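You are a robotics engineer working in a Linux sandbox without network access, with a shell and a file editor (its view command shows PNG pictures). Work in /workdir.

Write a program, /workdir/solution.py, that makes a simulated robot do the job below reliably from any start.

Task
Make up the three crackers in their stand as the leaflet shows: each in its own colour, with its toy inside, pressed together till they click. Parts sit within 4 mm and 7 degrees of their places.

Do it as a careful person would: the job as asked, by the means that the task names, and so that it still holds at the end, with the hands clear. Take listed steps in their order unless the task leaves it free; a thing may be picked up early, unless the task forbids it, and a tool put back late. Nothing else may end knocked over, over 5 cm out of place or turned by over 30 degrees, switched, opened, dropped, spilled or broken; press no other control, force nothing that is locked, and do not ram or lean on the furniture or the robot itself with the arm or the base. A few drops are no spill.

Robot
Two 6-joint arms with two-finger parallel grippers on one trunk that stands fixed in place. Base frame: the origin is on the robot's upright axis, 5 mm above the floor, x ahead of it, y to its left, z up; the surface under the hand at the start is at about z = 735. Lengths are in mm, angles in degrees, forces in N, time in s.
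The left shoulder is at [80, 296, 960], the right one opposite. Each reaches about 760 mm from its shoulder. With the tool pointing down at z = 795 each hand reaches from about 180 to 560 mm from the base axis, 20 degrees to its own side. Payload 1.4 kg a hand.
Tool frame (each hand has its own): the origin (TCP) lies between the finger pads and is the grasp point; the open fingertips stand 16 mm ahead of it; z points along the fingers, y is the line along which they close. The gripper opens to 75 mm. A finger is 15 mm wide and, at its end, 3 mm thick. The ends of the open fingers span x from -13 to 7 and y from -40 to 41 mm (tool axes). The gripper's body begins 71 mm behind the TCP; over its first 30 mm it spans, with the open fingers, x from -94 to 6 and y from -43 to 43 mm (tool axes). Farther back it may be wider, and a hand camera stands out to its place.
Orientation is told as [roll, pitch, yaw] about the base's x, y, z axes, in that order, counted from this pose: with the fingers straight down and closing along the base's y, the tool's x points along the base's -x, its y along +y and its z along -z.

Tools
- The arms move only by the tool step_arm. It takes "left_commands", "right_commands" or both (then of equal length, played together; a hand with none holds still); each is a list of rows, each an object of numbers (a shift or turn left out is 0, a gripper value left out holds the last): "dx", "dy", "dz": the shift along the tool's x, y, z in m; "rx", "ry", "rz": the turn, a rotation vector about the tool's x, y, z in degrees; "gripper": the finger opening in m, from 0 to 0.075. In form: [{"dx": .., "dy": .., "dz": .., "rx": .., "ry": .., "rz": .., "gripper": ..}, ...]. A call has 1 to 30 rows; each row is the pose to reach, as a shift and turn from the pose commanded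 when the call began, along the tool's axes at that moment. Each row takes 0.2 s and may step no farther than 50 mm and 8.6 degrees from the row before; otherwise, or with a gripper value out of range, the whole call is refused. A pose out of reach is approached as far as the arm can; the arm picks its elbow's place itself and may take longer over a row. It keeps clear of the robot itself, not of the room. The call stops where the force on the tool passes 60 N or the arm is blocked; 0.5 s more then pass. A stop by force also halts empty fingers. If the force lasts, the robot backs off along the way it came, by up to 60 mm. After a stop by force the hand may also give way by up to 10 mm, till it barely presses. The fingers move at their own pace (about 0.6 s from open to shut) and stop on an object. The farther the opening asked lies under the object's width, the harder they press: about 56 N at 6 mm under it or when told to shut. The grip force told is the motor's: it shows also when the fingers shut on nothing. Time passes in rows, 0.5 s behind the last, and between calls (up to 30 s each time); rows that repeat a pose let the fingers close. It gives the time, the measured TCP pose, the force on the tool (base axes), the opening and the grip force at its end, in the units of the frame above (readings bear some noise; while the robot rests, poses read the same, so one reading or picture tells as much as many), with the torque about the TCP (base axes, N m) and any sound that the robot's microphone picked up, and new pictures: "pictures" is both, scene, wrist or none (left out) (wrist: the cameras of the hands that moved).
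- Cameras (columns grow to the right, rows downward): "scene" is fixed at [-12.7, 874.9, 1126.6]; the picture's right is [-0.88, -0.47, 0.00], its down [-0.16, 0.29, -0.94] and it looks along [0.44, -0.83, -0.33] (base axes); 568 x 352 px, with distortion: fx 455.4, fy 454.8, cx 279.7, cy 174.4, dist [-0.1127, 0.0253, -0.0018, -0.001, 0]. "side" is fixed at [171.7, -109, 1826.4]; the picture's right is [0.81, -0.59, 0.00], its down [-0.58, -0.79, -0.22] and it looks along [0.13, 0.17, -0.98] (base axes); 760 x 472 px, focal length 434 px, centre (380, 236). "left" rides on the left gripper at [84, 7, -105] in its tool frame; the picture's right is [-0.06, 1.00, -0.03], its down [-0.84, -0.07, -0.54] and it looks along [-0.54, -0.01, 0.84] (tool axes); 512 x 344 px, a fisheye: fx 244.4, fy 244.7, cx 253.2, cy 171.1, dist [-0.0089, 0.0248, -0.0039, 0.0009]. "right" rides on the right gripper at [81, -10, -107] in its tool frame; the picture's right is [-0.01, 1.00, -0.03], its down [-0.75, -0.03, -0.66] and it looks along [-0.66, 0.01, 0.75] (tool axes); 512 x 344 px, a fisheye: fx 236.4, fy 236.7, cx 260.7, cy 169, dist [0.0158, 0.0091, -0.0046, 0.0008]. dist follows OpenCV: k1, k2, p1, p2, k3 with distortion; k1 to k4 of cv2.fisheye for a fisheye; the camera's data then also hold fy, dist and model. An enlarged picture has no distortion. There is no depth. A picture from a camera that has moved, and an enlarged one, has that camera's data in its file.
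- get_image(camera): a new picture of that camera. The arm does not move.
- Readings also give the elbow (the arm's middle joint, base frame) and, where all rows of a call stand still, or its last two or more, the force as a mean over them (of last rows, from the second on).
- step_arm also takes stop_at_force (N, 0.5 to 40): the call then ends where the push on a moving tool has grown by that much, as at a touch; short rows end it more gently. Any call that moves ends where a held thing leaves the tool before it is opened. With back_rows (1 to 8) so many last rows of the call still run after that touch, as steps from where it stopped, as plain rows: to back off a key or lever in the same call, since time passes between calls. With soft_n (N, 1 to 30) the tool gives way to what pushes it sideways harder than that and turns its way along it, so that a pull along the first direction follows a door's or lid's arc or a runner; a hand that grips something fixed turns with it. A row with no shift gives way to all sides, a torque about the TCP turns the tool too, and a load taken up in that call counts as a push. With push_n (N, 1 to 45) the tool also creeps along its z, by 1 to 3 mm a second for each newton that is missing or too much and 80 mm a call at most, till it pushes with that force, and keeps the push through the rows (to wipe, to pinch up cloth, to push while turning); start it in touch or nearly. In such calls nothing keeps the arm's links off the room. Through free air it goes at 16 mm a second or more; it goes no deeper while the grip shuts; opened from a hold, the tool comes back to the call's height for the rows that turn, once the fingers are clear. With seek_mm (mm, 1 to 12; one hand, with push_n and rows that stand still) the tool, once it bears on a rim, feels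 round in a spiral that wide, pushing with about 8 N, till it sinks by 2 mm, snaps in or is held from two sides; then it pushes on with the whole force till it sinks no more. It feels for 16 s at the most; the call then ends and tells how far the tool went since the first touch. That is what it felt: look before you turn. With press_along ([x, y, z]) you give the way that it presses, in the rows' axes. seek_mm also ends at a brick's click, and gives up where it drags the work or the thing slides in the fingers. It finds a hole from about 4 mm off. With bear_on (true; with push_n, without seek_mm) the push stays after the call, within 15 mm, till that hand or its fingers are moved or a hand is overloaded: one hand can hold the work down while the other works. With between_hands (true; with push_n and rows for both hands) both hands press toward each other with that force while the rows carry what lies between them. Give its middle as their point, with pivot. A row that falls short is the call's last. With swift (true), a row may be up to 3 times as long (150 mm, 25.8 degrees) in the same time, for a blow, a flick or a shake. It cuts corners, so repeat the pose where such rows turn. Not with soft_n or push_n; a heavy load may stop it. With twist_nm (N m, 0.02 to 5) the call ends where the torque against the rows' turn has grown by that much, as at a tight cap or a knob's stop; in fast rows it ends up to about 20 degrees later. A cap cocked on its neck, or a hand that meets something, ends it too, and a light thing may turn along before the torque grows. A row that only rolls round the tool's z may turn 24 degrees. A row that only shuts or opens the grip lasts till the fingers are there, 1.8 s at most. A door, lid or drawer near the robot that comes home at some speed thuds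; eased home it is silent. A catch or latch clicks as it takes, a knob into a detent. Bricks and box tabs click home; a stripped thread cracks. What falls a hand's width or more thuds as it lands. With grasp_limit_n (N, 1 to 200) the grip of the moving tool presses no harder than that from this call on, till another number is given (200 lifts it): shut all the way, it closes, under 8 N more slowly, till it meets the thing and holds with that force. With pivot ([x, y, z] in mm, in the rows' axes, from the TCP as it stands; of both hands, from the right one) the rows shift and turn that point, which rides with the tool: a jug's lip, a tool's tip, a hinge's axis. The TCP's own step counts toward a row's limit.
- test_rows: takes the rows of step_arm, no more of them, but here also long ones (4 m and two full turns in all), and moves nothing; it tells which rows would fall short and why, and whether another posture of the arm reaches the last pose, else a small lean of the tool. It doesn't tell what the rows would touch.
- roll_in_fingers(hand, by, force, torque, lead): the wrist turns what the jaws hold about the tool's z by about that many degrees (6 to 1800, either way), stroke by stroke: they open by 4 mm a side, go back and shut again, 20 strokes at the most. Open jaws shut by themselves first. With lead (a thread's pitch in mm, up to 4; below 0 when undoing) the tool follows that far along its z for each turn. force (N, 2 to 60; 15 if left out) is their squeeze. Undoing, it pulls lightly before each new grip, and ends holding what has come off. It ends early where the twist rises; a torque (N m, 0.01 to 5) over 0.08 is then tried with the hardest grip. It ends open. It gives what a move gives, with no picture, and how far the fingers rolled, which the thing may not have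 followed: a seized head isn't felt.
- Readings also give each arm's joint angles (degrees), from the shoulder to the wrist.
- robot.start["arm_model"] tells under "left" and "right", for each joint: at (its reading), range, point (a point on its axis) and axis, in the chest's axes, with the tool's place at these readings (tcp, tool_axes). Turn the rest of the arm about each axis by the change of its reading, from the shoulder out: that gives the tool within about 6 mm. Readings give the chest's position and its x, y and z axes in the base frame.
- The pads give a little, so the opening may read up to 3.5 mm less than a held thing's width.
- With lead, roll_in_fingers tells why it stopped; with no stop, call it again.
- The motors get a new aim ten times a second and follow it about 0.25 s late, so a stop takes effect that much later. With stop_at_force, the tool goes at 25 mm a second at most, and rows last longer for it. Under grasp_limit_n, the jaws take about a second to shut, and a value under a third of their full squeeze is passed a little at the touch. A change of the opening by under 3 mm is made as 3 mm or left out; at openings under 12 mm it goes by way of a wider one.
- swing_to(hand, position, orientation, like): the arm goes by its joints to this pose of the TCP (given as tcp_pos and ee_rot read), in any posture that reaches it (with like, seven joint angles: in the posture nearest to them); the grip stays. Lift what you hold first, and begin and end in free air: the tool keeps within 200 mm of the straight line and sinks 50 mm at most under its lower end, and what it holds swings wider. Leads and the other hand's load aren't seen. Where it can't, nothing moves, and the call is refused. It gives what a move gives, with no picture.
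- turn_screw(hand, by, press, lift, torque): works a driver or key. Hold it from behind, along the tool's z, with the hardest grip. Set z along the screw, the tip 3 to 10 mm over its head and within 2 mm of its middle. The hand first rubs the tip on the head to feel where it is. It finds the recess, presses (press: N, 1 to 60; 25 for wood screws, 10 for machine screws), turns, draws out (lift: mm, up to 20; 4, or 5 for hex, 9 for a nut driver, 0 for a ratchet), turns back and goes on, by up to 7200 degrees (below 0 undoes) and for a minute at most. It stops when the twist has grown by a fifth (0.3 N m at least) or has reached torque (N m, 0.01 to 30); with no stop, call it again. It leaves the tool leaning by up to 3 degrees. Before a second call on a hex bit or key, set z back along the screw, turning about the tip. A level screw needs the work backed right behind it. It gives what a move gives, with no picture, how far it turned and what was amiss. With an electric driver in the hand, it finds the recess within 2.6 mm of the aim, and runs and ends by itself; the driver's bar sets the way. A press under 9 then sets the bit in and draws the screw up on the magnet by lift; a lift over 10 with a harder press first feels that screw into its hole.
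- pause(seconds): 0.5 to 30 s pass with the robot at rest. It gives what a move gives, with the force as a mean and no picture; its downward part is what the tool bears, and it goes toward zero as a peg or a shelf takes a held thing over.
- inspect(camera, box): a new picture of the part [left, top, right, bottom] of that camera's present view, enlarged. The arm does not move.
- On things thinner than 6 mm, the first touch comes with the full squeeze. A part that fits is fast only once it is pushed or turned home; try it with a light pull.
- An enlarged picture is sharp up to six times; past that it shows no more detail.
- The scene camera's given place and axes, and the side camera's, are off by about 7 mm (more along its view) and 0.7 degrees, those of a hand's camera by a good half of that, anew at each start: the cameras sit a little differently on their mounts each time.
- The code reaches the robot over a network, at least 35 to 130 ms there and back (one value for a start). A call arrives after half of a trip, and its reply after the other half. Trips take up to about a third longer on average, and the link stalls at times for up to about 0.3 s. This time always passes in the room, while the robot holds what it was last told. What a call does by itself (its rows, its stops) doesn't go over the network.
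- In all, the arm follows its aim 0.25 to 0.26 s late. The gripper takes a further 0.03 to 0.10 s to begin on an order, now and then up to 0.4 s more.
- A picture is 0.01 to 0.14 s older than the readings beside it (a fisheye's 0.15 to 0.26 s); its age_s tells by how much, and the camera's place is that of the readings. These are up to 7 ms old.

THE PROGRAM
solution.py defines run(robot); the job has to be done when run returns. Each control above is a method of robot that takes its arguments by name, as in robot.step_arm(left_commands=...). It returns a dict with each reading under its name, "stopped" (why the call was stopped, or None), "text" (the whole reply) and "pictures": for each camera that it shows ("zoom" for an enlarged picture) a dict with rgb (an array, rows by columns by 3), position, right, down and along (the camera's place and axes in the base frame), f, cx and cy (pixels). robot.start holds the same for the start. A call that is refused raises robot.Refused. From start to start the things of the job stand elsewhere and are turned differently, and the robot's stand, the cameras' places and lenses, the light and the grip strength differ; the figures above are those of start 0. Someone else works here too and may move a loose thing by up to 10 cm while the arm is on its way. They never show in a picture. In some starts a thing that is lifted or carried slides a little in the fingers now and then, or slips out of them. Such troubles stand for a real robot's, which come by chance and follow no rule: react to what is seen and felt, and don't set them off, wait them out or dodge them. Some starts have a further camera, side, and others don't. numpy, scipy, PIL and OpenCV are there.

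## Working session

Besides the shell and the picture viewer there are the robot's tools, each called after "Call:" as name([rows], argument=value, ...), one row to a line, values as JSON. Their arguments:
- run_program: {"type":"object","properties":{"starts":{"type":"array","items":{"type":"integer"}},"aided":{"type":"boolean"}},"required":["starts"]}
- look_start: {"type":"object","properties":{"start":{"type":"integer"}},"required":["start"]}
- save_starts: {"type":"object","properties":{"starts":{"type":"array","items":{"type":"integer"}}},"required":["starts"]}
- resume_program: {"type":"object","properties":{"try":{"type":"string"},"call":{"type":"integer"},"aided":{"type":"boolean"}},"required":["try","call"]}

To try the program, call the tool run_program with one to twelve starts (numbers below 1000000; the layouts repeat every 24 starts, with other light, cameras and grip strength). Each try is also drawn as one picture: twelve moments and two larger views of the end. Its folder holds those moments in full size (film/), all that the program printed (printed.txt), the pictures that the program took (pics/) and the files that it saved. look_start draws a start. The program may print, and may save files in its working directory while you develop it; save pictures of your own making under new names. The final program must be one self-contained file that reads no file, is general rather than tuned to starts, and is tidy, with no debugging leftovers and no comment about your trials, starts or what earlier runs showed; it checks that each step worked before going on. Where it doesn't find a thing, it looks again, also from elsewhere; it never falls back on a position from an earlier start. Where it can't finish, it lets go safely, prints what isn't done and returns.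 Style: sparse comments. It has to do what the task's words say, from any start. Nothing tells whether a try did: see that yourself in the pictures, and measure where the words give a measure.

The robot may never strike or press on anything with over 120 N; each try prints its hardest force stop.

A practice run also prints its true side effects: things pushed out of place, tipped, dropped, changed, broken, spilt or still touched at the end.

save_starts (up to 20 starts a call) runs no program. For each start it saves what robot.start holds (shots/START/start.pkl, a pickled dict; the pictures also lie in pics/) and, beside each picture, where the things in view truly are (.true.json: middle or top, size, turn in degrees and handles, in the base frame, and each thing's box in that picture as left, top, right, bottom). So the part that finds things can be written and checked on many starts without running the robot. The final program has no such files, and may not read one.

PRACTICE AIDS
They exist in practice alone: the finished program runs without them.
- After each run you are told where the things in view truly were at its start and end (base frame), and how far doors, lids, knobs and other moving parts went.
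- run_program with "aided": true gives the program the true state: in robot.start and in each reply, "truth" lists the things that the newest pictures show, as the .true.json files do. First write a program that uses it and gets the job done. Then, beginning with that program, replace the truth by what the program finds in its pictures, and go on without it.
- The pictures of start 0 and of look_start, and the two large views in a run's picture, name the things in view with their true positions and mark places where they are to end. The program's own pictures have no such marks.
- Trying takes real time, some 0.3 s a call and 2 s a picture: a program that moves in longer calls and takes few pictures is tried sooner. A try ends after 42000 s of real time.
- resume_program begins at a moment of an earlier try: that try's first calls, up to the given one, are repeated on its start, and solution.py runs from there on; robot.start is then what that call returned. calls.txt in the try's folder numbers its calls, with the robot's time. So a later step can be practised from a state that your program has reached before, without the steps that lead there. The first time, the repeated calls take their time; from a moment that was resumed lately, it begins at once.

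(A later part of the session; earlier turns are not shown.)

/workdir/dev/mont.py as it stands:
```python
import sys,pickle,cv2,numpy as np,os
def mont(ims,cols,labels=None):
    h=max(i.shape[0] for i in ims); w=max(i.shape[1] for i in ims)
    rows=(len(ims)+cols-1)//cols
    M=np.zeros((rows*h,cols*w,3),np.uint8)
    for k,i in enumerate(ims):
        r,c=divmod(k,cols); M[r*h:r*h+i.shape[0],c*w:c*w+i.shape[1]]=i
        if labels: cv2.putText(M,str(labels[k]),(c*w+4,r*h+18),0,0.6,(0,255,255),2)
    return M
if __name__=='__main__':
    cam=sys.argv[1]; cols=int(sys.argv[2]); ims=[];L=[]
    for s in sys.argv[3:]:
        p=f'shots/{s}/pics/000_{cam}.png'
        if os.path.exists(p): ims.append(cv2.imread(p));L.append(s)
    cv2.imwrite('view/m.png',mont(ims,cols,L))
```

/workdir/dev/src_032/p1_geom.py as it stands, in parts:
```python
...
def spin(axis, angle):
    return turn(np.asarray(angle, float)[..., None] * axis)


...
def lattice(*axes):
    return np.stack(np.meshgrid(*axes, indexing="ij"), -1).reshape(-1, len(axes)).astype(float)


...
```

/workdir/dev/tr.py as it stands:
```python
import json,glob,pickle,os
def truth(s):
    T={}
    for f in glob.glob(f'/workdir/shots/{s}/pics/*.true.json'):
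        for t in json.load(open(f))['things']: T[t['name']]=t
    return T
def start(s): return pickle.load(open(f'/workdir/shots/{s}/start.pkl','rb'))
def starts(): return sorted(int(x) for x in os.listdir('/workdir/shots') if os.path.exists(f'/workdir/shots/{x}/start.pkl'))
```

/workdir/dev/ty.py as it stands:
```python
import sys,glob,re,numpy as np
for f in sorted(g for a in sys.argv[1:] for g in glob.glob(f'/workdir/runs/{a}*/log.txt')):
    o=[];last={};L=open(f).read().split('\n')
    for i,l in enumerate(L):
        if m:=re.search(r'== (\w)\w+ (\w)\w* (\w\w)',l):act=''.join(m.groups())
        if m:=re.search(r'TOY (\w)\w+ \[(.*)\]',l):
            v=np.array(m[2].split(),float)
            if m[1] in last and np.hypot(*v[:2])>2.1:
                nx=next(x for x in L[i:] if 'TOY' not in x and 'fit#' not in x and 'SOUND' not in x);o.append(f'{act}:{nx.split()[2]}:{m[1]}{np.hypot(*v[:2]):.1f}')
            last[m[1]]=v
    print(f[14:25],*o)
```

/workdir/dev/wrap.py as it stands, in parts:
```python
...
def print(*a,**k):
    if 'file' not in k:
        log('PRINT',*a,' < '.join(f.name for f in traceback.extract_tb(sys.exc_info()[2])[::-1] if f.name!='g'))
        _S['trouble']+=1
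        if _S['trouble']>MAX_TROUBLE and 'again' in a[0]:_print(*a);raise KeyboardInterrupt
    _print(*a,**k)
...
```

Call:
run_program(starts=[121,122,125,126,127,128,129,130,131,133,134,135], aided=true)

```text
start 121: the program ran to its end; ended at 1549 s after 1002 calls; force stops 0; side effects: none; picture: runs/033_start121/film.png
truly, at the start (base frame, mm): cracker stand middle [474.0, 64.0, 761.0], turned -118.0 degrees; red cracker foot middle [592.0, 62.0, 783.0], turned -142.0 degrees; wooden die middle [474.0, -276.0, 762.0], turned 38.0 degrees; green cracker foot middle [369.0, 146.0, 783.0], turned 99.0 degrees; little brass bell middle [501.0, -159.0, 765.0], turned -3.0 degrees; blue cracker foot middle [553.0, 300.0, 783.0], turned -69.0 degrees; toy toadstool middle [370.0, -292.0, 765.0], turned -136.0 degrees; red cracker tube middle [484.0, 332.0, 773.0], turned -174.0 degrees; red cracker crown middle [540.0, -177.0, 773.0], turned -48.0 degrees; green cracker tube middle [588.0, 379.0, 773.0], turned 133.0 degrees; green cracker crown middle [396.0, -247.0, 773.0], turned -117.0 degrees; blue cracker tube middle [518.0, 421.0, 764.0], turned -102.0 degrees; blue cracker crown middle [551.0, -246.0, 773.0], turned 157.0 degrees; beeswax candle middle [498.0, -474.0, 759.0], turned -79.0 degrees; brass candle cup middle [492.0, -552.0, 760.0], turned -93.0 degrees; cracker board middle [465.0, 38.0, 747.0], turned -96.0 degrees
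truly, at the end (base frame, mm): cracker stand middle [475.0, 63.0, 761.0], turned -118.0 degrees; red cracker foot middle [520.0, 134.0, 791.0], turned -149.0 degrees; wooden die middle [521.0, 135.0, 832.0], turned -118.0 degrees; green cracker foot middle [481.0, 61.0, 791.0], turned 140.0 degrees; little brass bell middle [482.0, 61.0, 835.0], turned 68.0 degrees; blue cracker foot middle [441.0, -13.0, 791.0], turned -148.0 degrees; toy toadstool middle [442.0, -12.0, 835.0], turned -67.0 degrees; red cracker tube middle [520.0, 134.0, 853.0], turned 1.0 degrees; red cracker crown middle [520.0, 134.0, 915.0], turned -48.0 degrees; green cracker tube middle [481.0, 61.0, 853.0], turned 22.0 degrees; green cracker crown middle [481.0, 61.0, 915.0], turned 133.0 degrees; blue cracker tube middle [441.0, -13.0, 853.0], turned 113.0 degrees; blue cracker crown middle [441.0, -13.0, 915.0], turned -101.0 degrees; beeswax candle middle [498.0, -474.0, 759.0], turned -79.0 degrees; brass candle cup middle [492.0, -552.0, 760.0], turned -93.0 degrees
All three crackers are made up.

start 122: the program ran to its end; ended at 2025 s after 1335 calls; force stops 0; side effects: none; picture: runs/033_start122/film.png
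truly, at the start (base frame, mm): cracker stand middle [409.0, -60.0, 761.0], turned 172.0 degrees; red cracker foot middle [392.0, 178.0, 783.0], turned 166.0 degrees; wooden die middle [370.0, -149.0, 761.0], turned -8.0 degrees; green cracker foot middle [468.0, 366.0, 783.0], turned 113.0 degrees; little brass bell middle [469.0, -344.0, 765.0], turned 102.0 degrees; blue cracker foot middle [508.0, 122.0, 783.0], turned -118.0 degrees; toy toadstool middle [329.0, -209.0, 764.0], turned 36.0 degrees; red cracker tube middle [273.0, 242.0, 772.0], turned 94.0 degrees; red cracker crown middle [352.0, -375.0, 769.0], turned -89.0 degrees; green cracker tube middle [335.0, 20.0, 772.0], turned 72.0 degrees; green cracker crown middle [442.0, -209.0, 773.0], turned 7.0 degrees; blue cracker tube middle [255.0, 159.0, 772.0], turned -6.0 degrees; blue cracker crown middle [513.0, -268.0, 773.0], turned -2.0 degrees; cracker board middle [395.0, 4.0, 747.0], turned -85.0 degrees; cracker leaflet middle [711.0, 15.0, 875.0], turned -84.0 degrees; brass candle cup middle [462.0, -476.0, 761.0], turned -37.0 degrees
truly, at the end (base frame, mm): cracker stand middle [409.0, -60.0, 761.0], turned 172.0 degrees; red cracker foot middle [494.0, -77.0, 791.0], turned -161.0 degrees; wooden die middle [490.0, -74.0, 833.0], turned 172.0 degrees; green cracker foot middle [409.0, -65.0, 791.0], turned 29.0 degrees; little brass bell middle [408.0, -65.0, 836.0], turned 146.0 degrees; blue cracker foot middle [324.0, -53.0, 791.0], turned -86.0 degrees; toy toadstool middle [325.0, -53.0, 836.0], turned 18.0 degrees; red cracker tube middle [494.0, -77.0, 855.0], turned 23.0 degrees; red cracker crown middle [494.0, -77.0, 918.0], turned -137.0 degrees; green cracker tube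 middle [409.0, -65.0, 855.0], turned 30.0 degrees; green cracker crown middle [409.0, -65.0, 918.0], turned -145.0 degrees; blue cracker tube middle [324.0, -53.0, 855.0], turned -48.0 degrees; blue cracker crown middle [324.0, -53.0, 918.0], turned -117.0 degrees; brass candle cup middle [462.0, -476.0, 761.0], turned -37.0 degrees
Looking again: the toadstool does not show in its place.
Looking again: the right arm was stopped: stopped in row 7 (right hand): the held thing left the tool; the commanded pose is now the measured one.
Looking again: the right arm was stopped: stopped in row 7 (right hand): the held thing left the tool; the commanded pose is now the measured one.
All three crackers are made up.

start 125: the program ran to its end; ended at 2556 s after 1660 calls; force stops 0; side effects: none; picture: runs/033_start125/film.png
truly, at the start (base frame, mm): cracker stand middle [509.0, -69.0, 766.0], turned -87.0 degrees; red cracker foot middle [350.0, -106.0, 788.0], turned 9.0 degrees; wooden die middle [545.0, -312.0, 766.0], turned -154.0 degrees; green cracker foot middle [668.0, 275.0, 780.0], turned -81.0 degrees; little brass bell middle [325.0, -252.0, 770.0], turned 175.0 degrees; blue cracker foot middle [608.0, 25.0, 788.0], turned 68.0 degrees; toy toadstool middle [394.0, -279.0, 769.0], turned -125.0 degrees; red cracker tube middle [332.0, 30.0, 775.0], turned -102.0 degrees; red cracker crown middle [331.0, -422.0, 778.0], turned -86.0 degrees; green cracker tube middle [483.0, 96.0, 778.0], turned -111.0 degrees; green cracker crown middle [480.0, -289.0, 778.0], turned -170.0 degrees; blue cracker tube middle [493.0, 250.0, 778.0], turned 127.0 degrees; blue cracker crown middle [503.0, -425.0, 778.0], turned -24.0 degrees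; brass candle cup middle [530.0, -579.0, 773.0], turned -112.0 degrees; brass candle cup middle [531.0, -658.0, 773.0], turned -93.0 degrees; brass candle cup middle [597.0, -581.0, 773.0], turned -107.0 degrees
truly, at the end (base frame, mm): cracker stand middle [509.0, -69.0, 766.0], turned -87.0 degrees; red cracker foot middle [511.0, 17.0, 796.0], turned -21.0 degrees; wooden die middle [511.0, 17.0, 839.0], turned -86.0 degrees; green cracker foot middle [515.0, -69.0, 796.0], turned -89.0 degrees; little brass bell middle [517.0, -68.0, 842.0], turned -179.0 degrees; blue cracker foot middle [520.0, -154.0, 796.0], turned 89.0 degrees; toy toadstool middle [519.0, -154.0, 842.0], turned -94.0 degrees; red cracker tube middle [511.0, 17.0, 860.0], turned -111.0 degrees; red cracker crown middle [511.0, 17.0, 925.0], turned 19.0 degrees; green cracker tube middle [515.0, -69.0, 860.0], turned 142.0 degrees; green cracker crown middle [515.0, -69.0, 925.0], turned 166.0 degrees; blue cracker tube middle [520.0, -154.0, 860.0], turned 84.0 degrees; blue cracker crown middle [520.0, -154.0, 925.0], turned -106.0 degrees; brass candle cup middle [531.0, -579.0, 773.0], turned -112.0 degrees
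Looking again: the right arm was stopped: stopped in row 6 (right hand): the held thing left the tool; the commanded pose is now the measured one.
Looking again: the right arm cannot reach there.
Looking again: the fingers missed the die.
Looking again: the red tube is not where it was.
Looking again: the right arm was stopped: stopped in row 19 (right hand): the held thing left the tool; the commanded pose is now the measured one.
Looking again: the right arm was stopped: stopped in row 9 (right hand): the held thing left the tool; the commanded pose is now the measured one.
All three crackers are made up.

start 126: the program ran to its end; ended at 1467 s after 1055 calls; force stops 0; side effects: none; picture: runs/033_start126/film.png
truly, at the start (base frame, mm): cracker stand middle [483.0, 15.0, 759.0], turned -118.0 degrees; red cracker foot middle [506.0, 201.0, 783.0], turned -31.0 degrees; wooden die middle [416.0, -139.0, 759.0], turned -69.0 degrees; green cracker foot middle [306.0, 277.0, 783.0], turned -159.0 degrees; little brass bell middle [324.0, -224.0, 763.0], turned 37.0 degrees; blue cracker foot middle [521.0, 308.0, 783.0], turned 75.0 degrees; toy toadstool middle [428.0, -204.0, 763.0], turned -79.0 degrees; red cracker tube middle [333.0, 131.0, 771.0], turned -160.0 degrees; red cracker crown middle [375.0, -255.0, 772.0], turned -36.0 degrees; green cracker tube middle [352.0, 436.0, 769.0], turned 139.0 degrees; green cracker crown middle [362.0, -163.0, 772.0], turned -18.0 degrees; blue cracker tube middle [428.0, 309.0, 771.0], turned -97.0 degrees; blue cracker crown middle [448.0, -252.0, 772.0], turned -86.0 degrees; cracker board middle [393.0, 54.0, 744.0], turned -92.0 degrees; beeswax candle middle [356.0, -439.0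, 750.0], turned 168.0 degrees
truly, at the end (base frame, mm): cracker stand middle [483.0, 15.0, 759.0], turned -118.0 degrees; red cracker foot middle [533.0, 93.0, 791.0], turned -38.0 degrees; wooden die middle [532.0, 93.0, 837.0], turned -118.0 degrees; green cracker foot middle [489.0, 12.0, 791.0], turned 92.0 degrees; little brass bell middle [490.0, 13.0, 840.0], turned -22.0 degrees; blue cracker foot middle [445.0, -68.0, 791.0], turned 26.0 degrees; toy toadstool middle [445.0, -68.0, 840.0], turned 12.0 degrees; red cracker tube middle [533.0, 93.0, 860.0], turned -1.0 degrees; red cracker crown middle [533.0, 93.0, 928.0], turned -140.0 degrees; green cracker tube middle [489.0, 12.0, 860.0], turned 86.0 degrees; green cracker crown middle [489.0, 12.0, 928.0], turned -148.0 degrees; blue cracker tube middle [445.0, -68.0, 860.0], turned 112.0 degrees; blue cracker crown middle [445.0, -68.0, 928.0], turned -110.0 degrees; beeswax candle middle [356.0, -439.0, 750.0], turned 168.0 degrees; brass candle cup middle [508.0, -556.0, 765.0], turned -94.0 degrees; brass candle cup middle [512.0, -465.0, 765.0], turned -95.0 degrees
All three crackers are made up.

start 127: the program ran to its end; ended at 1440 s after 979 calls; force stops 0; side effects: none; picture: runs/033_start127/film.png
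truly, at the start (base frame, mm): cracker stand middle [452.0, 134.0, 756.0], turned -103.0 degrees; red cracker foot middle [437.0, -184.0, 778.0], turned -163.0 degrees; wooden die middle [383.0, -66.0, 757.0], turned 58.0 degrees; green cracker foot middle [286.0, 291.0, 778.0], turned -5.0 degrees; little brass bell middle [461.0, -95.0, 760.0], turned 169.0 degrees; blue cracker foot middle [281.0, 120.0, 778.0], turned -167.0 degrees; toy toadstool middle [370.0, -132.0, 760.0], turned 96.0 degrees; red cracker tube middle [245.0, 427.0, 768.0], turned -34.0 degrees; red cracker crown middle [476.0, 360.0, 768.0], turned -53.0 degrees; green cracker tube middle [318.0, 149.0, 768.0], turned -166.0 degrees; green cracker crown middle [408.0, 506.0, 768.0], turned -127.0 degrees; blue cracker tube middle [484.0, -25.0, 768.0], turned 137.0 degrees; blue cracker crown middle [550.0, -140.0, 768.0], turned 4.0 degrees; cracker board middle [401.0, 152.0, 742.0], turned -83.0 degrees; brass candle cup middle [607.0, -374.0, 762.0], turned -82.0 degrees; brass candle cup middle [639.0, -471.0, 762.0], turned -113.0 degrees
truly, at the end (base frame, mm): cracker stand middle [453.0, 134.0, 756.0], turned -103.0 degrees; red cracker foot middle [477.0, 214.0, 786.0], turned -164.0 degrees; wooden die middle [478.0, 214.0, 827.0], turned -101.0 degrees; green cracker foot middle [459.0, 132.0, 786.0], turned -107.0 degrees; little brass bell middle [459.0, 133.0, 831.0], turned 166.0 degrees; blue cracker foot middle [439.0, 50.0, 786.0], turned 21.0 degrees; toy toadstool middle [439.0, 50.0, 830.0], turned 84.0 degrees; red cracker tube middle [477.0, 214.0, 849.0], turned 38.0 degrees; red cracker crown middle [477.0, 214.0, 911.0], turned 99.0 degrees; green cracker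 tube middle [459.0, 132.0, 849.0], turned 39.0 degrees; green cracker crown middle [459.0, 132.0, 911.0], turned 167.0 degrees; blue cracker tube middle [439.0, 50.0, 849.0], turned 140.0 degrees; blue cracker crown middle [439.0, 50.0, 911.0], turned -120.0 degrees
All three crackers are made up.

start 128: the program ran to its end; ended at 1521 s after 1034 calls; force stops 0; side effects: none; picture: runs/033_start128/film.png
truly, at the start (base frame, mm): cracker stand middle [438.0, 139.0, 750.0], turned 79.0 degrees; red cracker foot middle [586.0, 203.0, 770.0], turned 178.0 degrees; wooden die middle [369.0, -80.0, 751.0], turned -64.0 degrees; green cracker foot middle [287.0, 456.0, 774.0], turned 142.0 degrees; little brass bell middle [567.0, -134.0, 754.0], turned 76.0 degrees; blue cracker foot middle [514.0, 64.0, 774.0], turned -92.0 degrees; toy toadstool middle [355.0, -239.0, 754.0], turned -135.0 degrees; red cracker tube middle [499.0, 468.0, 762.0], turned -44.0 degrees; red cracker crown middle [422.0, -228.0, 763.0], turned 140.0 degrees; green cracker tube middle [406.0, 335.0, 762.0], turned -164.0 degrees; green cracker crown middle [439.0, -109.0, 763.0], turned 18.0 degrees; blue cracker tube middle [295.0, 386.0, 762.0], turned 137.0 degrees; blue cracker crown middle [522.0, -220.0, 763.0], turned -2.0 degrees; cracker board middle [422.0, 117.0, 736.0], turned -84.0 degrees
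truly, at the end (base frame, mm): cracker stand middle [438.0, 139.0, 750.0], turned 79.0 degrees; red cracker foot middle [416.0, 51.0, 782.0], turned -69.0 degrees; wooden die middle [417.0, 51.0, 827.0], turned 81.0 degrees; green cracker foot middle [433.0, 140.0, 782.0], turned 160.0 degrees; little brass bell middle [433.0, 140.0, 831.0], turned 105.0 degrees; blue cracker foot middle [449.0, 229.0, 782.0], turned -73.0 degrees; toy toadstool middle [449.0, 229.0, 830.0], turned -36.0 degrees; red cracker tube middle [416.0, 51.0, 850.0], turned 126.0 degrees; red cracker crown middle [416.0, 51.0, 917.0], turned -121.0 degrees; green cracker tube middle [433.0, 140.0, 850.0], turned 30.0 degrees; green cracker crown middle [433.0, 140.0, 917.0], turned -91.0 degrees; blue cracker tube middle [449.0, 229.0, 850.0], turned 119.0 degrees; blue cracker crown middle [449.0, 229.0, 917.0], turned -140.0 degrees
All three crackers are made up.

start 129: the program ran to its end; ended at 1720 s after 1121 calls; force stops 0; side effects: none; picture: runs/033_start129/film.png
truly, at the start (base frame, mm): cracker stand middle [441.0, 65.0, 761.0], turned -81.0 degrees; red cracker foot middle [368.0, 231.0, 785.0], turned 129.0 degrees; wooden die middle [399.0, -110.0, 761.0], turned 174.0 degrees; green cracker foot middle [296.0, 273.0, 785.0], turned -113.0 degrees; little brass bell middle [442.0, -154.0, 765.0], turned 125.0 degrees; blue cracker foot middle [319.0, 76.0, 785.0], turned 162.0 degrees; toy toadstool middle [612.0, -314.0, 756.0], turned 2.0 degrees; red cracker tube middle [437.0, 349.0, 773.0], turned 26.0 degrees; red cracker crown middle [354.0, -184.0, 774.0], turned -61.0 degrees; green cracker tube middle [463.0, 233.0, 773.0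], turned -82.0 degrees; green cracker crown middle [568.0, -167.0, 774.0], turned -1.0 degrees; blue cracker tube middle [322.0, 154.0, 773.0], turned -54.0 degrees; blue cracker crown middle [549.0, -311.0, 769.0], turned -135.0 degrees; cracker board middle [417.0, 59.0, 746.0], turned -79.0 degrees
truly, at the end (base frame, mm): cracker stand middle [441.0, 65.0, 761.0], turned -81.0 degrees; red cracker foot middle [432.0, 158.0, 794.0], turned 97.0 degrees; wooden die middle [431.0, 158.0, 840.0], turned -83.0 degrees; green cracker foot middle [448.0, 66.0, 794.0], turned -53.0 degrees; little brass bell middle [449.0, 66.0, 844.0], turned 94.0 degrees; blue cracker foot middle [463.0, -27.0, 794.0], turned -137.0 degrees; toy toadstool middle [463.0, -26.0, 844.0], turned -11.0 degrees; red cracker tube middle [432.0, 158.0, 864.0], turned 29.0 degrees; red cracker crown middle [432.0, 158.0, 935.0], turned 71.0 degrees; green cracker tube middle [448.0, 66.0, 864.0], turned 108.0 degrees; green cracker crown middle [448.0, 66.0, 935.0], turned -130.0 degrees; blue cracker tube middle [463.0, -27.0, 864.0], turned 39.0 degrees; blue cracker crown middle [463.0, -27.0, 935.0], turned -103.0 degrees
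Looking again: the right arm was stopped: stopped in row 12 (right hand): the arm was blocked (forearm on something outside); the commanded pose is now the measured one.
All three crackers are made up.

start 130: the program ran to its end; ended at 1547 s after 1022 calls; force stops 0; side effects: none; picture: runs/033_start130/film.png
truly, at the start (base frame, mm): cracker stand middle [399.0, -66.0, 763.0], turned -88.0 degrees; red cracker foot middle [356.0, 187.0, 788.0], turned -9.0 degrees; wooden die middle [408.0, -379.0, 764.0], turned 175.0 degrees; green cracker foot middle [307.0, 267.0, 788.0], turned -132.0 degrees; little brass bell middle [351.0, -231.0, 767.0], turned 179.0 degrees; blue cracker foot middle [246.0, -125.0, 788.0], turned -135.0 degrees; toy toadstool middle [409.0, -282.0, 767.0], turned 97.0 degrees; red cracker tube middle [261.0, 85.0, 776.0], turned 157.0 degrees; red cracker crown middle [244.0, -262.0, 776.0], turned 75.0 degrees; green cracker tube middle [538.0, 232.0, 776.0], turned -176.0 degrees; green cracker crown middle [301.0, -376.0, 776.0], turned -67.0 degrees; blue cracker tube middle [457.0, 242.0, 776.0], turned 167.0 degrees; blue cracker crown middle [310.0, -303.0, 776.0], turned -109.0 degrees; cracker board middle [364.0, -44.0, 748.0], turned -102.0 degrees; cracker leaflet middle [696.0, -90.0, 876.0], turned -107.0 degrees; brass candle cup middle [395.0, -558.0, 768.0], turned -102.0 degrees
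truly, at the end (base frame, mm): cracker stand middle [399.0, -66.0, 763.0], turned -88.0 degrees; red cracker foot middle [402.0, 30.0, 796.0], turned -27.0 degrees; wooden die middle [403.0, 30.0, 843.0], turned -89.0 degrees; green cracker foot middle [406.0, -66.0, 796.0], turned 90.0 degrees; little brass bell middle [407.0, -64.0, 847.0], turned 32.0 degrees; blue cracker foot middle [408.0, -161.0, 796.0], turned -83.0 degrees; toy toadstool middle [408.0, -162.0, 847.0], turned 109.0 degrees; red cracker tube middle [402.0, 30.0, 867.0], turned 10.0 degrees; red cracker crown middle [402.0, 30.0, 938.0], turned -126.0 degrees; green cracker tube middle [406.0, -66.0, 867.0], turned 33.0 degrees; green cracker crown middle [406.0, -66.0, 938.0], turned 152.0 degrees; blue cracker tube middle [408.0, -161.0, 867.0], turned 31.0 degrees; blue cracker crown middle [408.0, -161.0, 938.0], turned -179.0 degrees; brass candle cup middle [395.0, -558.0, 768.0], turned -102.0 degrees; brass candle cup middle [377.0, -643.0, 768.0], turned -102.0 degrees; brass candle cup middle [464.0, -572.0, 768.0], turned -101.0 degrees
All three crackers are made up.

start 131: the program ran to its end; ended at 1573 s after 1045 calls; force stops 0; side effects: none; picture: runs/033_start131/film.png
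truly, at the start (base frame, mm): cracker stand middle [429.0, -110.0, 766.0], turned -49.0 degrees; red cracker foot middle [543.0, 72.0, 789.0], turned -16.0 degrees; wooden die middle [276.0, -483.0, 758.0], turned -162.0 degrees; green cracker foot middle [279.0, -169.0, 789.0], turned -39.0 degrees; little brass bell middle [327.0, -287.0, 770.0], turned 115.0 degrees; blue cracker foot middle [370.0, 112.0, 789.0], turned 178.0 degrees; toy toadstool middle [289.0, -371.0, 769.0], turned -167.0 degrees; red cracker tube middle [571.0, 193.0, 778.0], turned 94.0 degrees; red cracker crown middle [411.0, -388.0, 778.0], turned 156.0 degrees; green cracker tube middle [459.0, 155.0, 778.0], turned -149.0 degrees; green cracker crown middle [214.0, -375.0, 778.0], turned -138.0 degrees; blue cracker tube middle [469.0, 240.0, 769.0], turned 76.0 degrees; blue cracker crown middle [392.0, -514.0, 773.0], turned -153.0 degrees; cracker board middle [396.0, -125.0, 752.0], turned -103.0 degrees; brass candle cup middle [291.0, -683.0, 764.0], turned -49.0 degrees; brass candle cup middle [453.0, -679.0, 773.0], turned -70.0 degrees
truly, at the end (base frame, mm): cracker stand middle [429.0, -110.0, 766.0], turned -49.0 degrees; red cracker foot middle [376.0, -40.0, 797.0], turned -85.0 degrees; wooden die middle [375.0, -40.0, 841.0], turned -49.0 degrees; green cracker foot middle [434.0, -106.0, 797.0], turned -117.0 degrees; little brass bell middle [435.0, -105.0, 844.0], turned 7.0 degrees; blue cracker foot middle [493.0, -173.0, 797.0], turned 91.0 degrees; toy toadstool middle [493.0, -172.0, 844.0], turned 165.0 degrees; red cracker tube middle [376.0, -40.0, 863.0], turned 12.0 degrees; red cracker crown middle [376.0, -40.0, 929.0], turned -117.0 degrees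; green cracker tube middle [434.0, -106.0, 863.0], turned 111.0 degrees; green cracker crown middle [434.0, -106.0, 929.0], turned 178.0 degrees; blue cracker tube middle [493.0, -173.0, 863.0], turned 11.0 degrees; blue cracker crown middle [493.0, -173.0, 929.0], turned -143.0 degrees; brass candle cup middle [291.0, -683.0, 764.0], turned -49.0 degrees; brass candle cup middle [356.0, -753.0, 773.0], turned -99.0 degrees; brass candle cup middle [453.0, -679.0, 773.0], turned -70.0 degrees
Looking again: the green crown is not where it was.
All three crackers are made up.

start 133: the program ran to its end; ended at 1400 s after 974 calls; force stops 0; side effects: none; picture: runs/033_start133/film.png
truly, at the start (base frame, mm): cracker stand middle [375.0, 11.0, 759.0], turned 13.0 degrees; red cracker foot middle [447.0, 140.0, 783.0], turned -71.0 degrees; wooden die middle [379.0, -230.0, 760.0], turned 163.0 degrees; green cracker foot middle [316.0, 206.0, 783.0], turned 50.0 degrees; little brass bell middle [420.0, -158.0, 763.0], turned 172.0 degrees; blue cracker foot middle [384.0, 230.0, 783.0], turned -128.0 degrees; toy toadstool middle [315.0, -173.0, 763.0], turned 41.0 degrees; red cracker tube middle [509.0, 237.0, 772.0], turned -150.0 degrees; red cracker crown middle [240.0, -351.0, 768.0], turned -93.0 degrees; green cracker tube middle [485.0, 372.0, 768.0], turned 136.0 degrees; green cracker crown middle [260.0, -217.0, 772.0], turned -1.0 degrees; blue cracker tube middle [382.0, 379.0, 768.0], turned -41.0 degrees; blue cracker crown middle [474.0, -193.0, 772.0], turned -152.0 degrees; cracker board middle [381.0, -8.0, 744.0], turned -97.0 degrees; cracker leaflet middle [679.0, 2.0, 872.0], turned -95.0 degrees
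truly, at the end (base frame, mm): cracker stand middle [375.0, 11.0, 759.0], turned 13.0 degrees; red cracker foot middle [283.0, -3.0, 792.0], turned -99.0 degrees; wooden die middle [284.0, -4.0, 838.0], turned 13.0 degrees; green cracker foot middle [374.0, 17.0, 792.0], turned 83.0 degrees; little brass bell middle [374.0, 17.0, 842.0], turned -125.0 degrees; blue cracker foot middle [465.0, 38.0, 792.0], turned 166.0 degrees; toy toadstool middle [467.0, 39.0, 841.0], turned 8.0 degrees; red cracker tube middle [283.0, -3.0, 861.0], turned -18.0 degrees; red cracker crown middle [283.0, -3.0, 931.0], turned -98.0 degrees; green cracker tube middle [374.0, 17.0, 861.0], turned 33.0 degrees; green cracker crown middle [374.0, 17.0, 931.0], turned -91.0 degrees; blue cracker tube middle [465.0, 38.0, 861.0], turned -1.0 degrees; blue cracker crown middle [465.0, 38.0, 931.0], turned -145.0 degrees; brass candle cup middle [448.0, -537.0, 765.0], turned -97.0 degrees; brass candle cup middle [438.0, -622.0, 764.0], turned -97.0 degrees; brass candle cup middle [516.0, -546.0, 764.0], turned -96.0 degrees
Looking again: the toadstool is not where it was.
All three crackers are made up.

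start 134: the program ran to its end; ended at 1571 s after 988 calls; force stops 0; side effects: none; picture: runs/033_start134/film.png
truly, at the start (base frame, mm): cracker stand middle [484.0, -140.0, 757.0], turned -111.0 degrees; red cracker foot middle [352.0, -29.0, 779.0], turned -149.0 degrees; wooden die middle [388.0, -316.0, 758.0], turned -47.0 degrees; green cracker foot middle [612.0, 156.0, 779.0], turned 64.0 degrees; little brass bell middle [452.0, -309.0, 761.0], turned -111.0 degrees; blue cracker foot middle [518.0, 266.0, 779.0], turned 95.0 degrees; toy toadstool middle [496.0, -320.0, 761.0], turned -14.0 degrees; red cracker tube middle [606.0, -72.0, 769.0], turned 133.0 degrees; red cracker crown middle [317.0, -427.0, 766.0], turned -145.0 degrees; green cracker tube middle [572.0, 223.0, 769.0], turned -133.0 degrees; green cracker crown middle [425.0, -356.0, 769.0], turned 69.0 degrees; blue cracker tube middle [525.0, -440.0, 769.0], turned 33.0 degrees; blue cracker crown middle [463.0, 180.0, 769.0], turned 69.0 degrees; cracker board middle [473.0, -75.0, 744.0], turned -100.0 degrees
truly, at the end (base frame, mm): cracker stand middle [484.0, -140.0, 757.0], turned -111.0 degrees; red cracker foot middle [521.0, -64.0, 787.0], turned 141.0 degrees; wooden die middle [521.0, -64.0, 828.0], turned -111.0 degrees; green cracker foot middle [490.0, -141.0, 787.0], turned 32.0 degrees; little brass bell middle [491.0, -141.0, 831.0], turned -72.0 degrees; blue cracker foot middle [460.0, -219.0, 787.0], turned 75.0 degrees; toy toadstool middle [460.0, -219.0, 831.0], turned -175.0 degrees; red cracker tube middle [521.0, -64.0, 849.0], turned 19.0 degrees; red cracker crown middle [521.0, -64.0, 911.0], turned -149.0 degrees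; green cracker tube middle [490.0, -141.0, 849.0], turned -22.0 degrees; green cracker crown middle [490.0, -141.0, 911.0], turned 160.0 degrees; blue cracker tube middle [460.0, -219.0, 849.0], turned 49.0 degrees; blue cracker crown middle [460.0, -219.0, 911.0], turned 130.0 degrees; brass candle cup middle [459.0, -661.0, 766.0], turned -88.0 degrees; brass candle cup middle [510.0, -598.0, 766.0], turned -145.0 degrees
All three crackers are made up.

start 135: the program ran to its end; ended at 1417 s after 971 calls; force stops 0; side effects: none; picture: runs/033_start135/film.png
truly, at the start (base frame, mm): cracker stand middle [432.0, 0.0, 760.0], turned -83.0 degrees; red cracker foot middle [466.0, 279.0, 782.0], turned -29.0 degrees; wooden die middle [326.0, -240.0, 760.0], turned 94.0 degrees; green cracker foot middle [516.0, 30.0, 782.0], turned -20.0 degrees; little brass bell middle [470.0, -270.0, 763.0], turned -9.0 degrees; blue cracker foot middle [332.0, 6.0, 782.0], turned 63.0 degrees; toy toadstool middle [344.0, -199.0, 763.0], turned -109.0 degrees; red cracker tube middle [225.0, 271.0, 771.0], turned 68.0 degrees; red cracker crown middle [538.0, -342.0, 771.0], turned 107.0 degrees; green cracker tube middle [416.0, 348.0, 771.0], turned -160.0 degrees; green cracker crown middle [417.0, -315.0, 771.0], turned -128.0 degrees; blue cracker tube middle [338.0, 156.0, 771.0], turned 146.0 degrees; blue cracker crown middle [459.0, -380.0, 768.0], turned -59.0 degrees; cracker board middle [388.0, -21.0, 746.0], turned -81.0 degrees; cracker leaflet middle [680.0, 47.0, 874.0], turned -82.0 degrees
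truly, at the end (base frame, mm): cracker stand middle [433.0, 0.0, 760.0], turned -83.0 degrees; red cracker foot middle [429.0, 85.0, 789.0], turned -63.0 degrees; wooden die middle [430.0, 85.0, 831.0], turned -83.0 degrees; green cracker foot middle [438.0, 2.0, 789.0], turned -43.0 degrees; little brass bell middle [437.0, 0.0, 834.0], turned 19.0 degrees; blue cracker foot middle [449.0, -83.0, 789.0], turned 90.0 degrees; toy toadstool middle [449.0, -82.0, 834.0], turned -121.0 degrees; red cracker tube middle [429.0, 85.0, 852.0], turned 27.0 degrees; red cracker crown middle [429.0, 85.0, 915.0], turned -142.0 degrees; green cracker tube middle [438.0, 2.0, 852.0], turned 66.0 degrees; green cracker crown middle [438.0, 2.0, 915.0], turned 130.0 degrees; blue cracker tube middle [449.0, -83.0, 852.0], turned -14.0 degrees; blue cracker crown middle [449.0, -83.0, 915.0], turned -128.0 degrees
All three crackers are made up.
```

```bash
cd /workdir/dev && cp -r ../src src_033; sed -i 's/f\[14:25\]/f[14:26]/' ty.py; python ty.py 033 | grep ":"; grep -h "PRINT Looking" ../runs/033_start12[59]/log.txt | sed 's/stopped in row.*measured one//; s/< work.*//' | cut -c1-160; grep -v "fit#\|sight\|ease" ../runs/033_start122/log.txt | grep "TOY\|==\|tamping\|SOUND" | cut -c1-90 | tail -48
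```

```text
033_start122 Trtu:touched:g2.2 Trtu:press:g4.0 Trtu:press:b3.2 Trtu:press:r2.2 Trtu:press:g6.1 Trtu:press:r3.6 Trtu:press:b5.1 Trcr:press:r5.0
[91 171s] PRINT Looking again: the right arm was stopped: . send < follow < travel < place < step 
[396 575s] PRINT Looking again: the right arm cannot reach there. line < settle < lower < insert < place < step 
[584 847s] PRINT Looking again: the fingers missed the die. grasp < step 
[1054 1584s] PRINT Looking again: the red tube is not where it was. grasp < step 
[1303 1970s] PRINT Looking again: the right arm was stopped: . send < follow < travel < place < step 
[1379 2090s] PRINT Looking again: the right arm was stopped: . send < follow < travel < place < step 
[323 536s] PRINT Looking again: the right arm was stopped: . send < follow < line < settle < lower < set_down < step 
[224 381s] == GRASP bell right cost 4.5 final True lean 10 open 35
[292 462s] TOY green [1. 0. 0.]
[293 466s] == GRASP toadstool right cost 4.6 final True lean 0 open 42
[327 518s] TOY blue [-1. -1.  0.]
[328 522s] == GRASP die right cost 20.8 final False lean 1 open 31
[351 559s] == GRASP die right cost 13.3 final True lean 10 open 27
[416 639s] TOY red [ 1. -1.  0.]
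[417 644s] == GRASP red tube left cost 5.8 final True lean 29 open 62
[483 752s] == TAMP red tube
[496 773s] TOY green [1. 2. 0.]
[496 773s] TOY blue [-1.  1.  0.]
[503 780s] TOY red [1. 1. 0.]
[504 780s]   tamping right lean 20 [26.7 44.4 57.9 61.4  7.  26.1]
[505 782s] TOY green [0. 4. 0.]
[506 783s] TOY blue [-1.  3.  0.]
[507 784s] TOY red [-1.  2.  0.]
[507 784s] TOY green [-1.  6.  0.]
[508 785s] SOUND heard: snap
[509 786s] TOY red [-3.  2.  0.]
[513 790s] TOY blue [-1.  5.  0.]
[522 807s] == GRASP blue tube left cost 6.5 final True lean 18 open 62
[617 996s] == GRASP bell right cost 4.5 final True lean 10 open 42
[685 1074s] TOY green [-1.  0.  0.]
[686 1078s] == GRASP toadstool right cost 5.0 final True lean 9 open 42
[735 1139s] TOY blue [1. 0. 0.]
[736 1143s] == GRASP blue tube left cost 4.1 final True lean 20 open 62
[782 1215s] == TAMP blue tube
[800 1239s]   tamping right lean 15 [41.2 18.2 97.9 51.5 -0.7  5. ]
[802 1242s] SOUND heard: snap
[818 1264s] == GRASP green tube left cost 12.1 final True lean 28 open 51
[876 1342s] == TAMP green tube
[894 1366s]   tamping right lean 15 [32.1 31.6 78.4 56.9 -2.1  0.9]
[897 1369s] SOUND heard: snap
[912 1391s] == GRASP red crown right cost 6.2 final True lean 41 open 62
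[984 1500s] == GRASP red crown right cost 5.7 final True lean 32 open 62
[1046 1599s] == TAMP red crown
[1062 1621s]   tamping right lean 25 [27.4 38.9 55.7 64.2  8.2 23.7]
[1071 1630s] SOUND heard: snap
[1077 1637s] TOY red [-3.  4.  0.]
[1085 1652s] == GRASP blue crown right cost 6.1 final True lean 32 open 62
[1155 1758s] == GRASP blue crown right cost 6.1 final True lean 31 open 62
[1215 1854s] == TAMP blue crown
[1229 1873s]   tamping right lean 15 [40.8 16.5 87.7 62.9 -1.1  6.4]
[1238 1882s] SOUND heard: snap
[1252 1903s] == GRASP green crown right cost 5.5 final True lean 32 open 62
[1298 1974s] == TAMP green crown
[1312 1994s]   tamping right lean 21 [32.4 25.5 75.9 61.1  3.7 17.3]
[1319 2002s] SOUND heard: snap
```

```bash
cd /workdir/dev && python ty.py 014 017 020 024 026 032 033 | grep ":" | awk '{n=substr($1,10)+0; printf "%s L%d:",$1,n%24; for(i=2;i<=NF&&i<8;i++)printf " %s",$i; print ""}'; cat > t_st.py <<'E'
from lib import *
import tr
o={}
for n in tr.starts():
    T=tr.truth(n)
    if 'cracker board' in T:
        b,s=T['cracker board'],T['cracker stand'];c=lattice([-.5,.5],[-.5,.5],[0])*s['size']@spin(Z,s['yaw']).T+s['centre']
        o[n%24]=int((abs((c-b['centre'])@spin(Z,b['yaw']))[:,:2]-np.array(b['size'][:2])/2).max())
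print(o)
E
python t_st.py
```

```text
017_start34/ L10: Tgtu:press:g2.2
020_start57/ L9: Gbtu:ease:b2.8
020_start62/ L14: Trtu:press:r2.2
020_start67/ L19: Ggtu:ease:g2.2 Ggtu:ease:g2.8
020_start69/ L21: Ggcr:ease:g2.2
020_start70/ L22: Grtu:ease:r2.2 Gbtu:ease:b2.2
024_start66/ L18: Trtu:press:r2.8 Trcr:TEXT:r2.8 Trcr:RESYNC:r2.2 Trcr:PRINT:r3.6 Trcr:TEXT:r2.8 Trcr:STOPPED:r2.8
024_start74/ L2: Trtu:press:g2.8 Trtu:press:b2.2 Trtu:press:r2.2 Trtu:press:g4.5 Gbtu:final:b4.1 Tbcr:press:b2.2
024_start75/ L3: Grtu:sight:r2.2
024_start78/ L6: Gdri:grasped:b2.2
026_start66/ L18: Trtu:final:r2.2
032_start214 L22: Gdri:grasped:b3.6
032_start218 L2: Trtu:press:r2.8 Trtu:press:g3.2 Trtu:press:b4.1 Gbtu:sight:b2.8
033_start122 L2: Trtu:touched:g2.2 Trtu:press:g4.0 Trtu:press:b3.2 Trtu:press:r2.2 Trtu:press:g6.1 Trtu:press:r3.6
{0: 52, 1: -48, 2: 2, 3: 30, 4: 67, 5: -35, 6: 46, 7: -6, 8: -37, 9: -62, 10: -22, 11: 24, 13: 17, 14: -57, 15: -50, 16: -16, 17: -62, 18: -41, 19: -14, 20: -36, 21: -85, 22: -31, 23: -6, 12: -7}
```

```bash
cd /workdir/runs && grep -v "fit#.*locate" 033_start129/log.txt | grep -B8 -A6 "PRINT Looking" | grep -v "THINGS\|TEXT" | cut -c1-190; echo; grep -v "fit#" 033_start125/log.txt | grep -B7 -A3 "cannot reach" | cut -c1-150;  grep  -B4 -A1 "fingers missed" 033_start125/log.txt | cut -c1-150
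```

```text
[321 532s]    fit#159 feel toadstool n1 s0.52 d[2.6 6.1 8.7] a7.9 tilt124.1
[321 532s]    fit#160 feel toadstool n1 s0.51 d[-0.5 -3.8  2. ] a0.2 tilt76.1
[321 532s]    fit#161 feel toadstool n1 s0.58 d[ 4.3 13.4  9.5] a5.0 tilt136.2
[322 536s] STOPPED stopped in row 12 (right hand): the arm was blocked (forearm on something outside); the commanded pose is now the measured one
[322 536s] RESYNC right [  1.5  15.7 -14.4  25.   -4.7 -25.9] [-24.3  63.6  92.8  53.7 -77.9  61.9] ['follow', 'line', 'settle', 'lower', 'set_down']
[323 536s] PRINT Looking again: the right arm was stopped: stopped in row 12 (right hand): the arm was blocked (forearm on something outside); the commanded pose is now the measured one. sen
[326 539s]    fit#162 feel toadstool n1 s0.52 d[-0.5 -1.6  1.5] a1.1 tilt100.9
[326 539s]    fit#163 feel toadstool n1 s0.39 d[-0.  -0.3  9.4] a10.9 tilt111.1
[326 539s]    fit#164 feel toadstool n1 s0.44 d[-0.1 -3.6 -5.7] a2.9 tilt84.9
[326 539s]    fit#165 feel toadstool n1 s0.27 d[1.  1.9 4.4] a0.6 tilt146.4

[357 543s]   sight [0.4 1.6 1.3] [0.6 0.3 1.6] TRUE [1. 1. 2.] tilt 3 base [515.0, -68.0, 796.0] 0 lean 14 watch [325.  10.  75.]
[358 545s]   ease -0.6 [2.  0.9 0.3] out 1.9 F [3.5 2.  1.2]
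[361 546s]   sight [2.1 0.7 3.5] [1.2 0.4 0.7] TRUE [ 2.  0. -0.] tilt 1 base [515.0, -67.0, 796.0] 0 lean 16 watch [325.  11.  76.]
[366 550s]   sight [0.3 7.  0.7] [-0.1  0.3  7. ] TRUE [0. 1. 7.] tilt 3 base [515.0, -68.0, 796.0] 0 lean 12 watch [325.  11.  76.]
[377 559s]   sight [0.9 3.  2.6] [-0.6  0.5  3. ] TRUE [0. 1. 3.] tilt 0 base [515.0, -68.0, 796.0] 0 lean 13 watch [325.  11.  76.]
[385 565s]   sight [2.1 0.4 1.8] [-2.2  0.6  0.4] TRUE [-2.  1.  1.] tilt 2 base [515.0, -68.0, 796.0] 0 lean 10 watch [326.  10.  77.]
[396 575s]   sight [7.1 0.2 1.3] [-7.2  1.5  0.2] TRUE [-7.  1. -0.] tilt 0 base [515.0, -67.0, 796.0] 0 lean 8 watch [329.  10.  80.]
[396 575s] PRINT Looking again: the right arm cannot reach there. line < settle < lower < insert < place < step < work
[397 580s]   SET DOWN None state8
[405 592s]   ease -1.5 [1.1 1.8 0.1] out 1.0 F [0.4 0.7 3.4]
[464 675s] SEARCH state9
[571 826s] == GRASP die right cost 16.0 final True lean 31 open 27
[574 833s]    fit#232 locate die n1 s0.98 d[ 0.8  0.8 -0.2] a3.4 tilt0.9
[579 840s] RESYNC right [ 1.1  3.1  1.   0.4 -0.1  0.1] [ -5.2  39.6  98.8   9.3 -15.6 -26.1] ['line', 'settle', 'grasp', 'step']
[581 842s] RESYNC right [ 0.9  3.1  1.1  1.  -0.2 -0. ] [ -5.1  39.7  98.7   9.3 -15.6 -26.1] ['line', 'settle', 'grasp', 'step']
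[584 847s] PRINT Looking again: the fingers missed the die. grasp < step < work
[642 928s] SEARCH state13
```

```bash
cd /workdir/runs && grep -v "fit#.*locate" 033_start129/log.txt | grep -B26 "PRINT Looking" | grep -v "THINGS\|TEXT" | cut -c1-120 | head -20; grep -v "fit#" 033_start129/log.txt | grep -A8 "PRINT Looking" | tail -8 | sed 's/THINGS.*\(toadstool[^|]*\).*/\1/' | cut -c1-120; echo; grep -v "fit#" 033_start125/log.txt | grep -B15 "cannot reach" | head -8 | cut -c1-150
```

```text
[293 472s]   sight [0.4 1.4 0.6] [ 0.1 -0.4  1.4] TRUE [0.  0.  1.7] tilt 2 base [432.0, 159.0, 794.0] 0 lean 18 watch [
[294 474s]   ease -0.6 [0.2 0.7 0.3] out 0.0 F [0.6 0.8 2.3]
[297 475s]    fit#141 feel die n1 s0.96 d[-0.1 -0.   0. ] a0.7 tilt0.4
[297 475s]   sight [0.2 0.7 0.1] [-0.1 -0.1  0.7] TRUE [0.  0.  0.7] tilt 2 base [432.0, 159.0, 794.0] 0 lean 19 watch [
[302 480s]   final [ 0.4 -0.1  0.4]
[302 480s]   CHECK die True clicked False TRUE [ 0.   0.  -0.3] tilt 0 base [432.0, 159.0, 794.0] 0
[303 484s] TOY red [0. 0. 0.]
[304 489s] STEP state6
[304 489s] == GRASP toadstool right cost 23.2 final False lean 40 open 34
[314 515s]   grasped True gap 25.8 of 26.7 [-2.4 -0.3  3.4]
[317 518s]    fit#152 feel toadstool n1 s0.73 d[ 5.4  6.4 -3.3] a1.6 tilt178.4
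[317 518s]   SET DOWN [ 450.  -260.   766.7] state7
[321 532s]    fit#153 feel toadstool n1 s0.51 d[ 0.3  0.1 -0.5] a1.1 tilt97.4
[321 532s]    fit#154 feel toadstool n1 s0.46 d[2.2 5.3 2.5] a2.7 tilt118.9
[321 532s]    fit#155 feel toadstool n1 s0.50 d[-0.7 -4.1 -5. ] a5.6 tilt81.8
[321 532s]    fit#156 feel toadstool n1 s0.43 d[4.1 9.4 6.3] a2.1 tilt143.3
[321 532s]    fit#157 feel toadstool n1 s0.53 d[-2.6 -8.4 -4.4] a1.2 tilt52.4
[321 532s]    fit#158 feel toadstool n1 s0.50 d[0.4 0.1 6.9] a2.8 tilt99.0
[321 532s]    fit#159 feel toadstool n1 s0.52 d[2.6 6.1 8.7] a7.9 tilt124.1
[321 532s]    fit#160 feel toadstool n1 s0.51 d[-0.5 -3.8  2. ] a0.2 tilt76.1
[324 538s] TEXT stops so far: 1
[325 539s] TEXT stops so far: 1
[326 539s]   SET DOWN None state8
[326 539s]   SET DOWN None state9
[326 539s]   SET DOWN None state10
[327 543s] SOUND heard: thud
[384 625s] SEARCH state11
[397 665s] toadstool [ 541. -110.  764.] t77 m0.91 size 1.066 floor 753.0 done 4

[308 495s]   grasped True gap 19.2 of 24.3 [-1.1 -0.2  0. ]
[318 513s]   sight [ 3.  39.2  0.7] [ 2.2 -1.8 39.2] TRUE [ 2. -1. 39.] tilt 1 base [515.0, -68.0, 796.0] 0 lean 16 watch [324.  11.  75.]
[324 518s]   sight [1.4 5.5 0.2] [-0.8  1.   5.5] TRUE [-1.  2.  6.] tilt 2 base [515.0, -68.0, 796.0] 0 lean 16 watch [325.  11.  76.]
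[331 523s]   sight [1.  2.  0.3] [-0.3  0.9  2. ] TRUE [0. 1. 2.] tilt 2 base [515.0, -68.0, 796.0] 0 lean 16 watch [326.  10.  75.]
[341 532s]   sight [0.5 0.6 0.6] [-0.1 -0.7  0.6] TRUE [0. 0. 1.] tilt 1 base [515.0, -68.0, 796.0] 0 lean 16 watch [325.  11.  75.]
[342 533s]   ease -0.6 [2.3 0.5 0. ] out -1.7 F [-3.3 -1.3 -0.5]
[345 534s]   sight [2.4 0.5 0.5] [-0.8 -2.2  0.5] TRUE [-1. -2.  1.] tilt 2 base [515.0, -68.0, 796.0] 0 lean 15 watch [325.  11.  75.]
[351 539s]   sight [1.3 5.8 0.6] [-0.9 -1.1  5.8] TRUE [1. 0. 5.] tilt 2 base [515.0, -68.0, 796.0] 0 lean 15 watch [325.  11.  76.]
```

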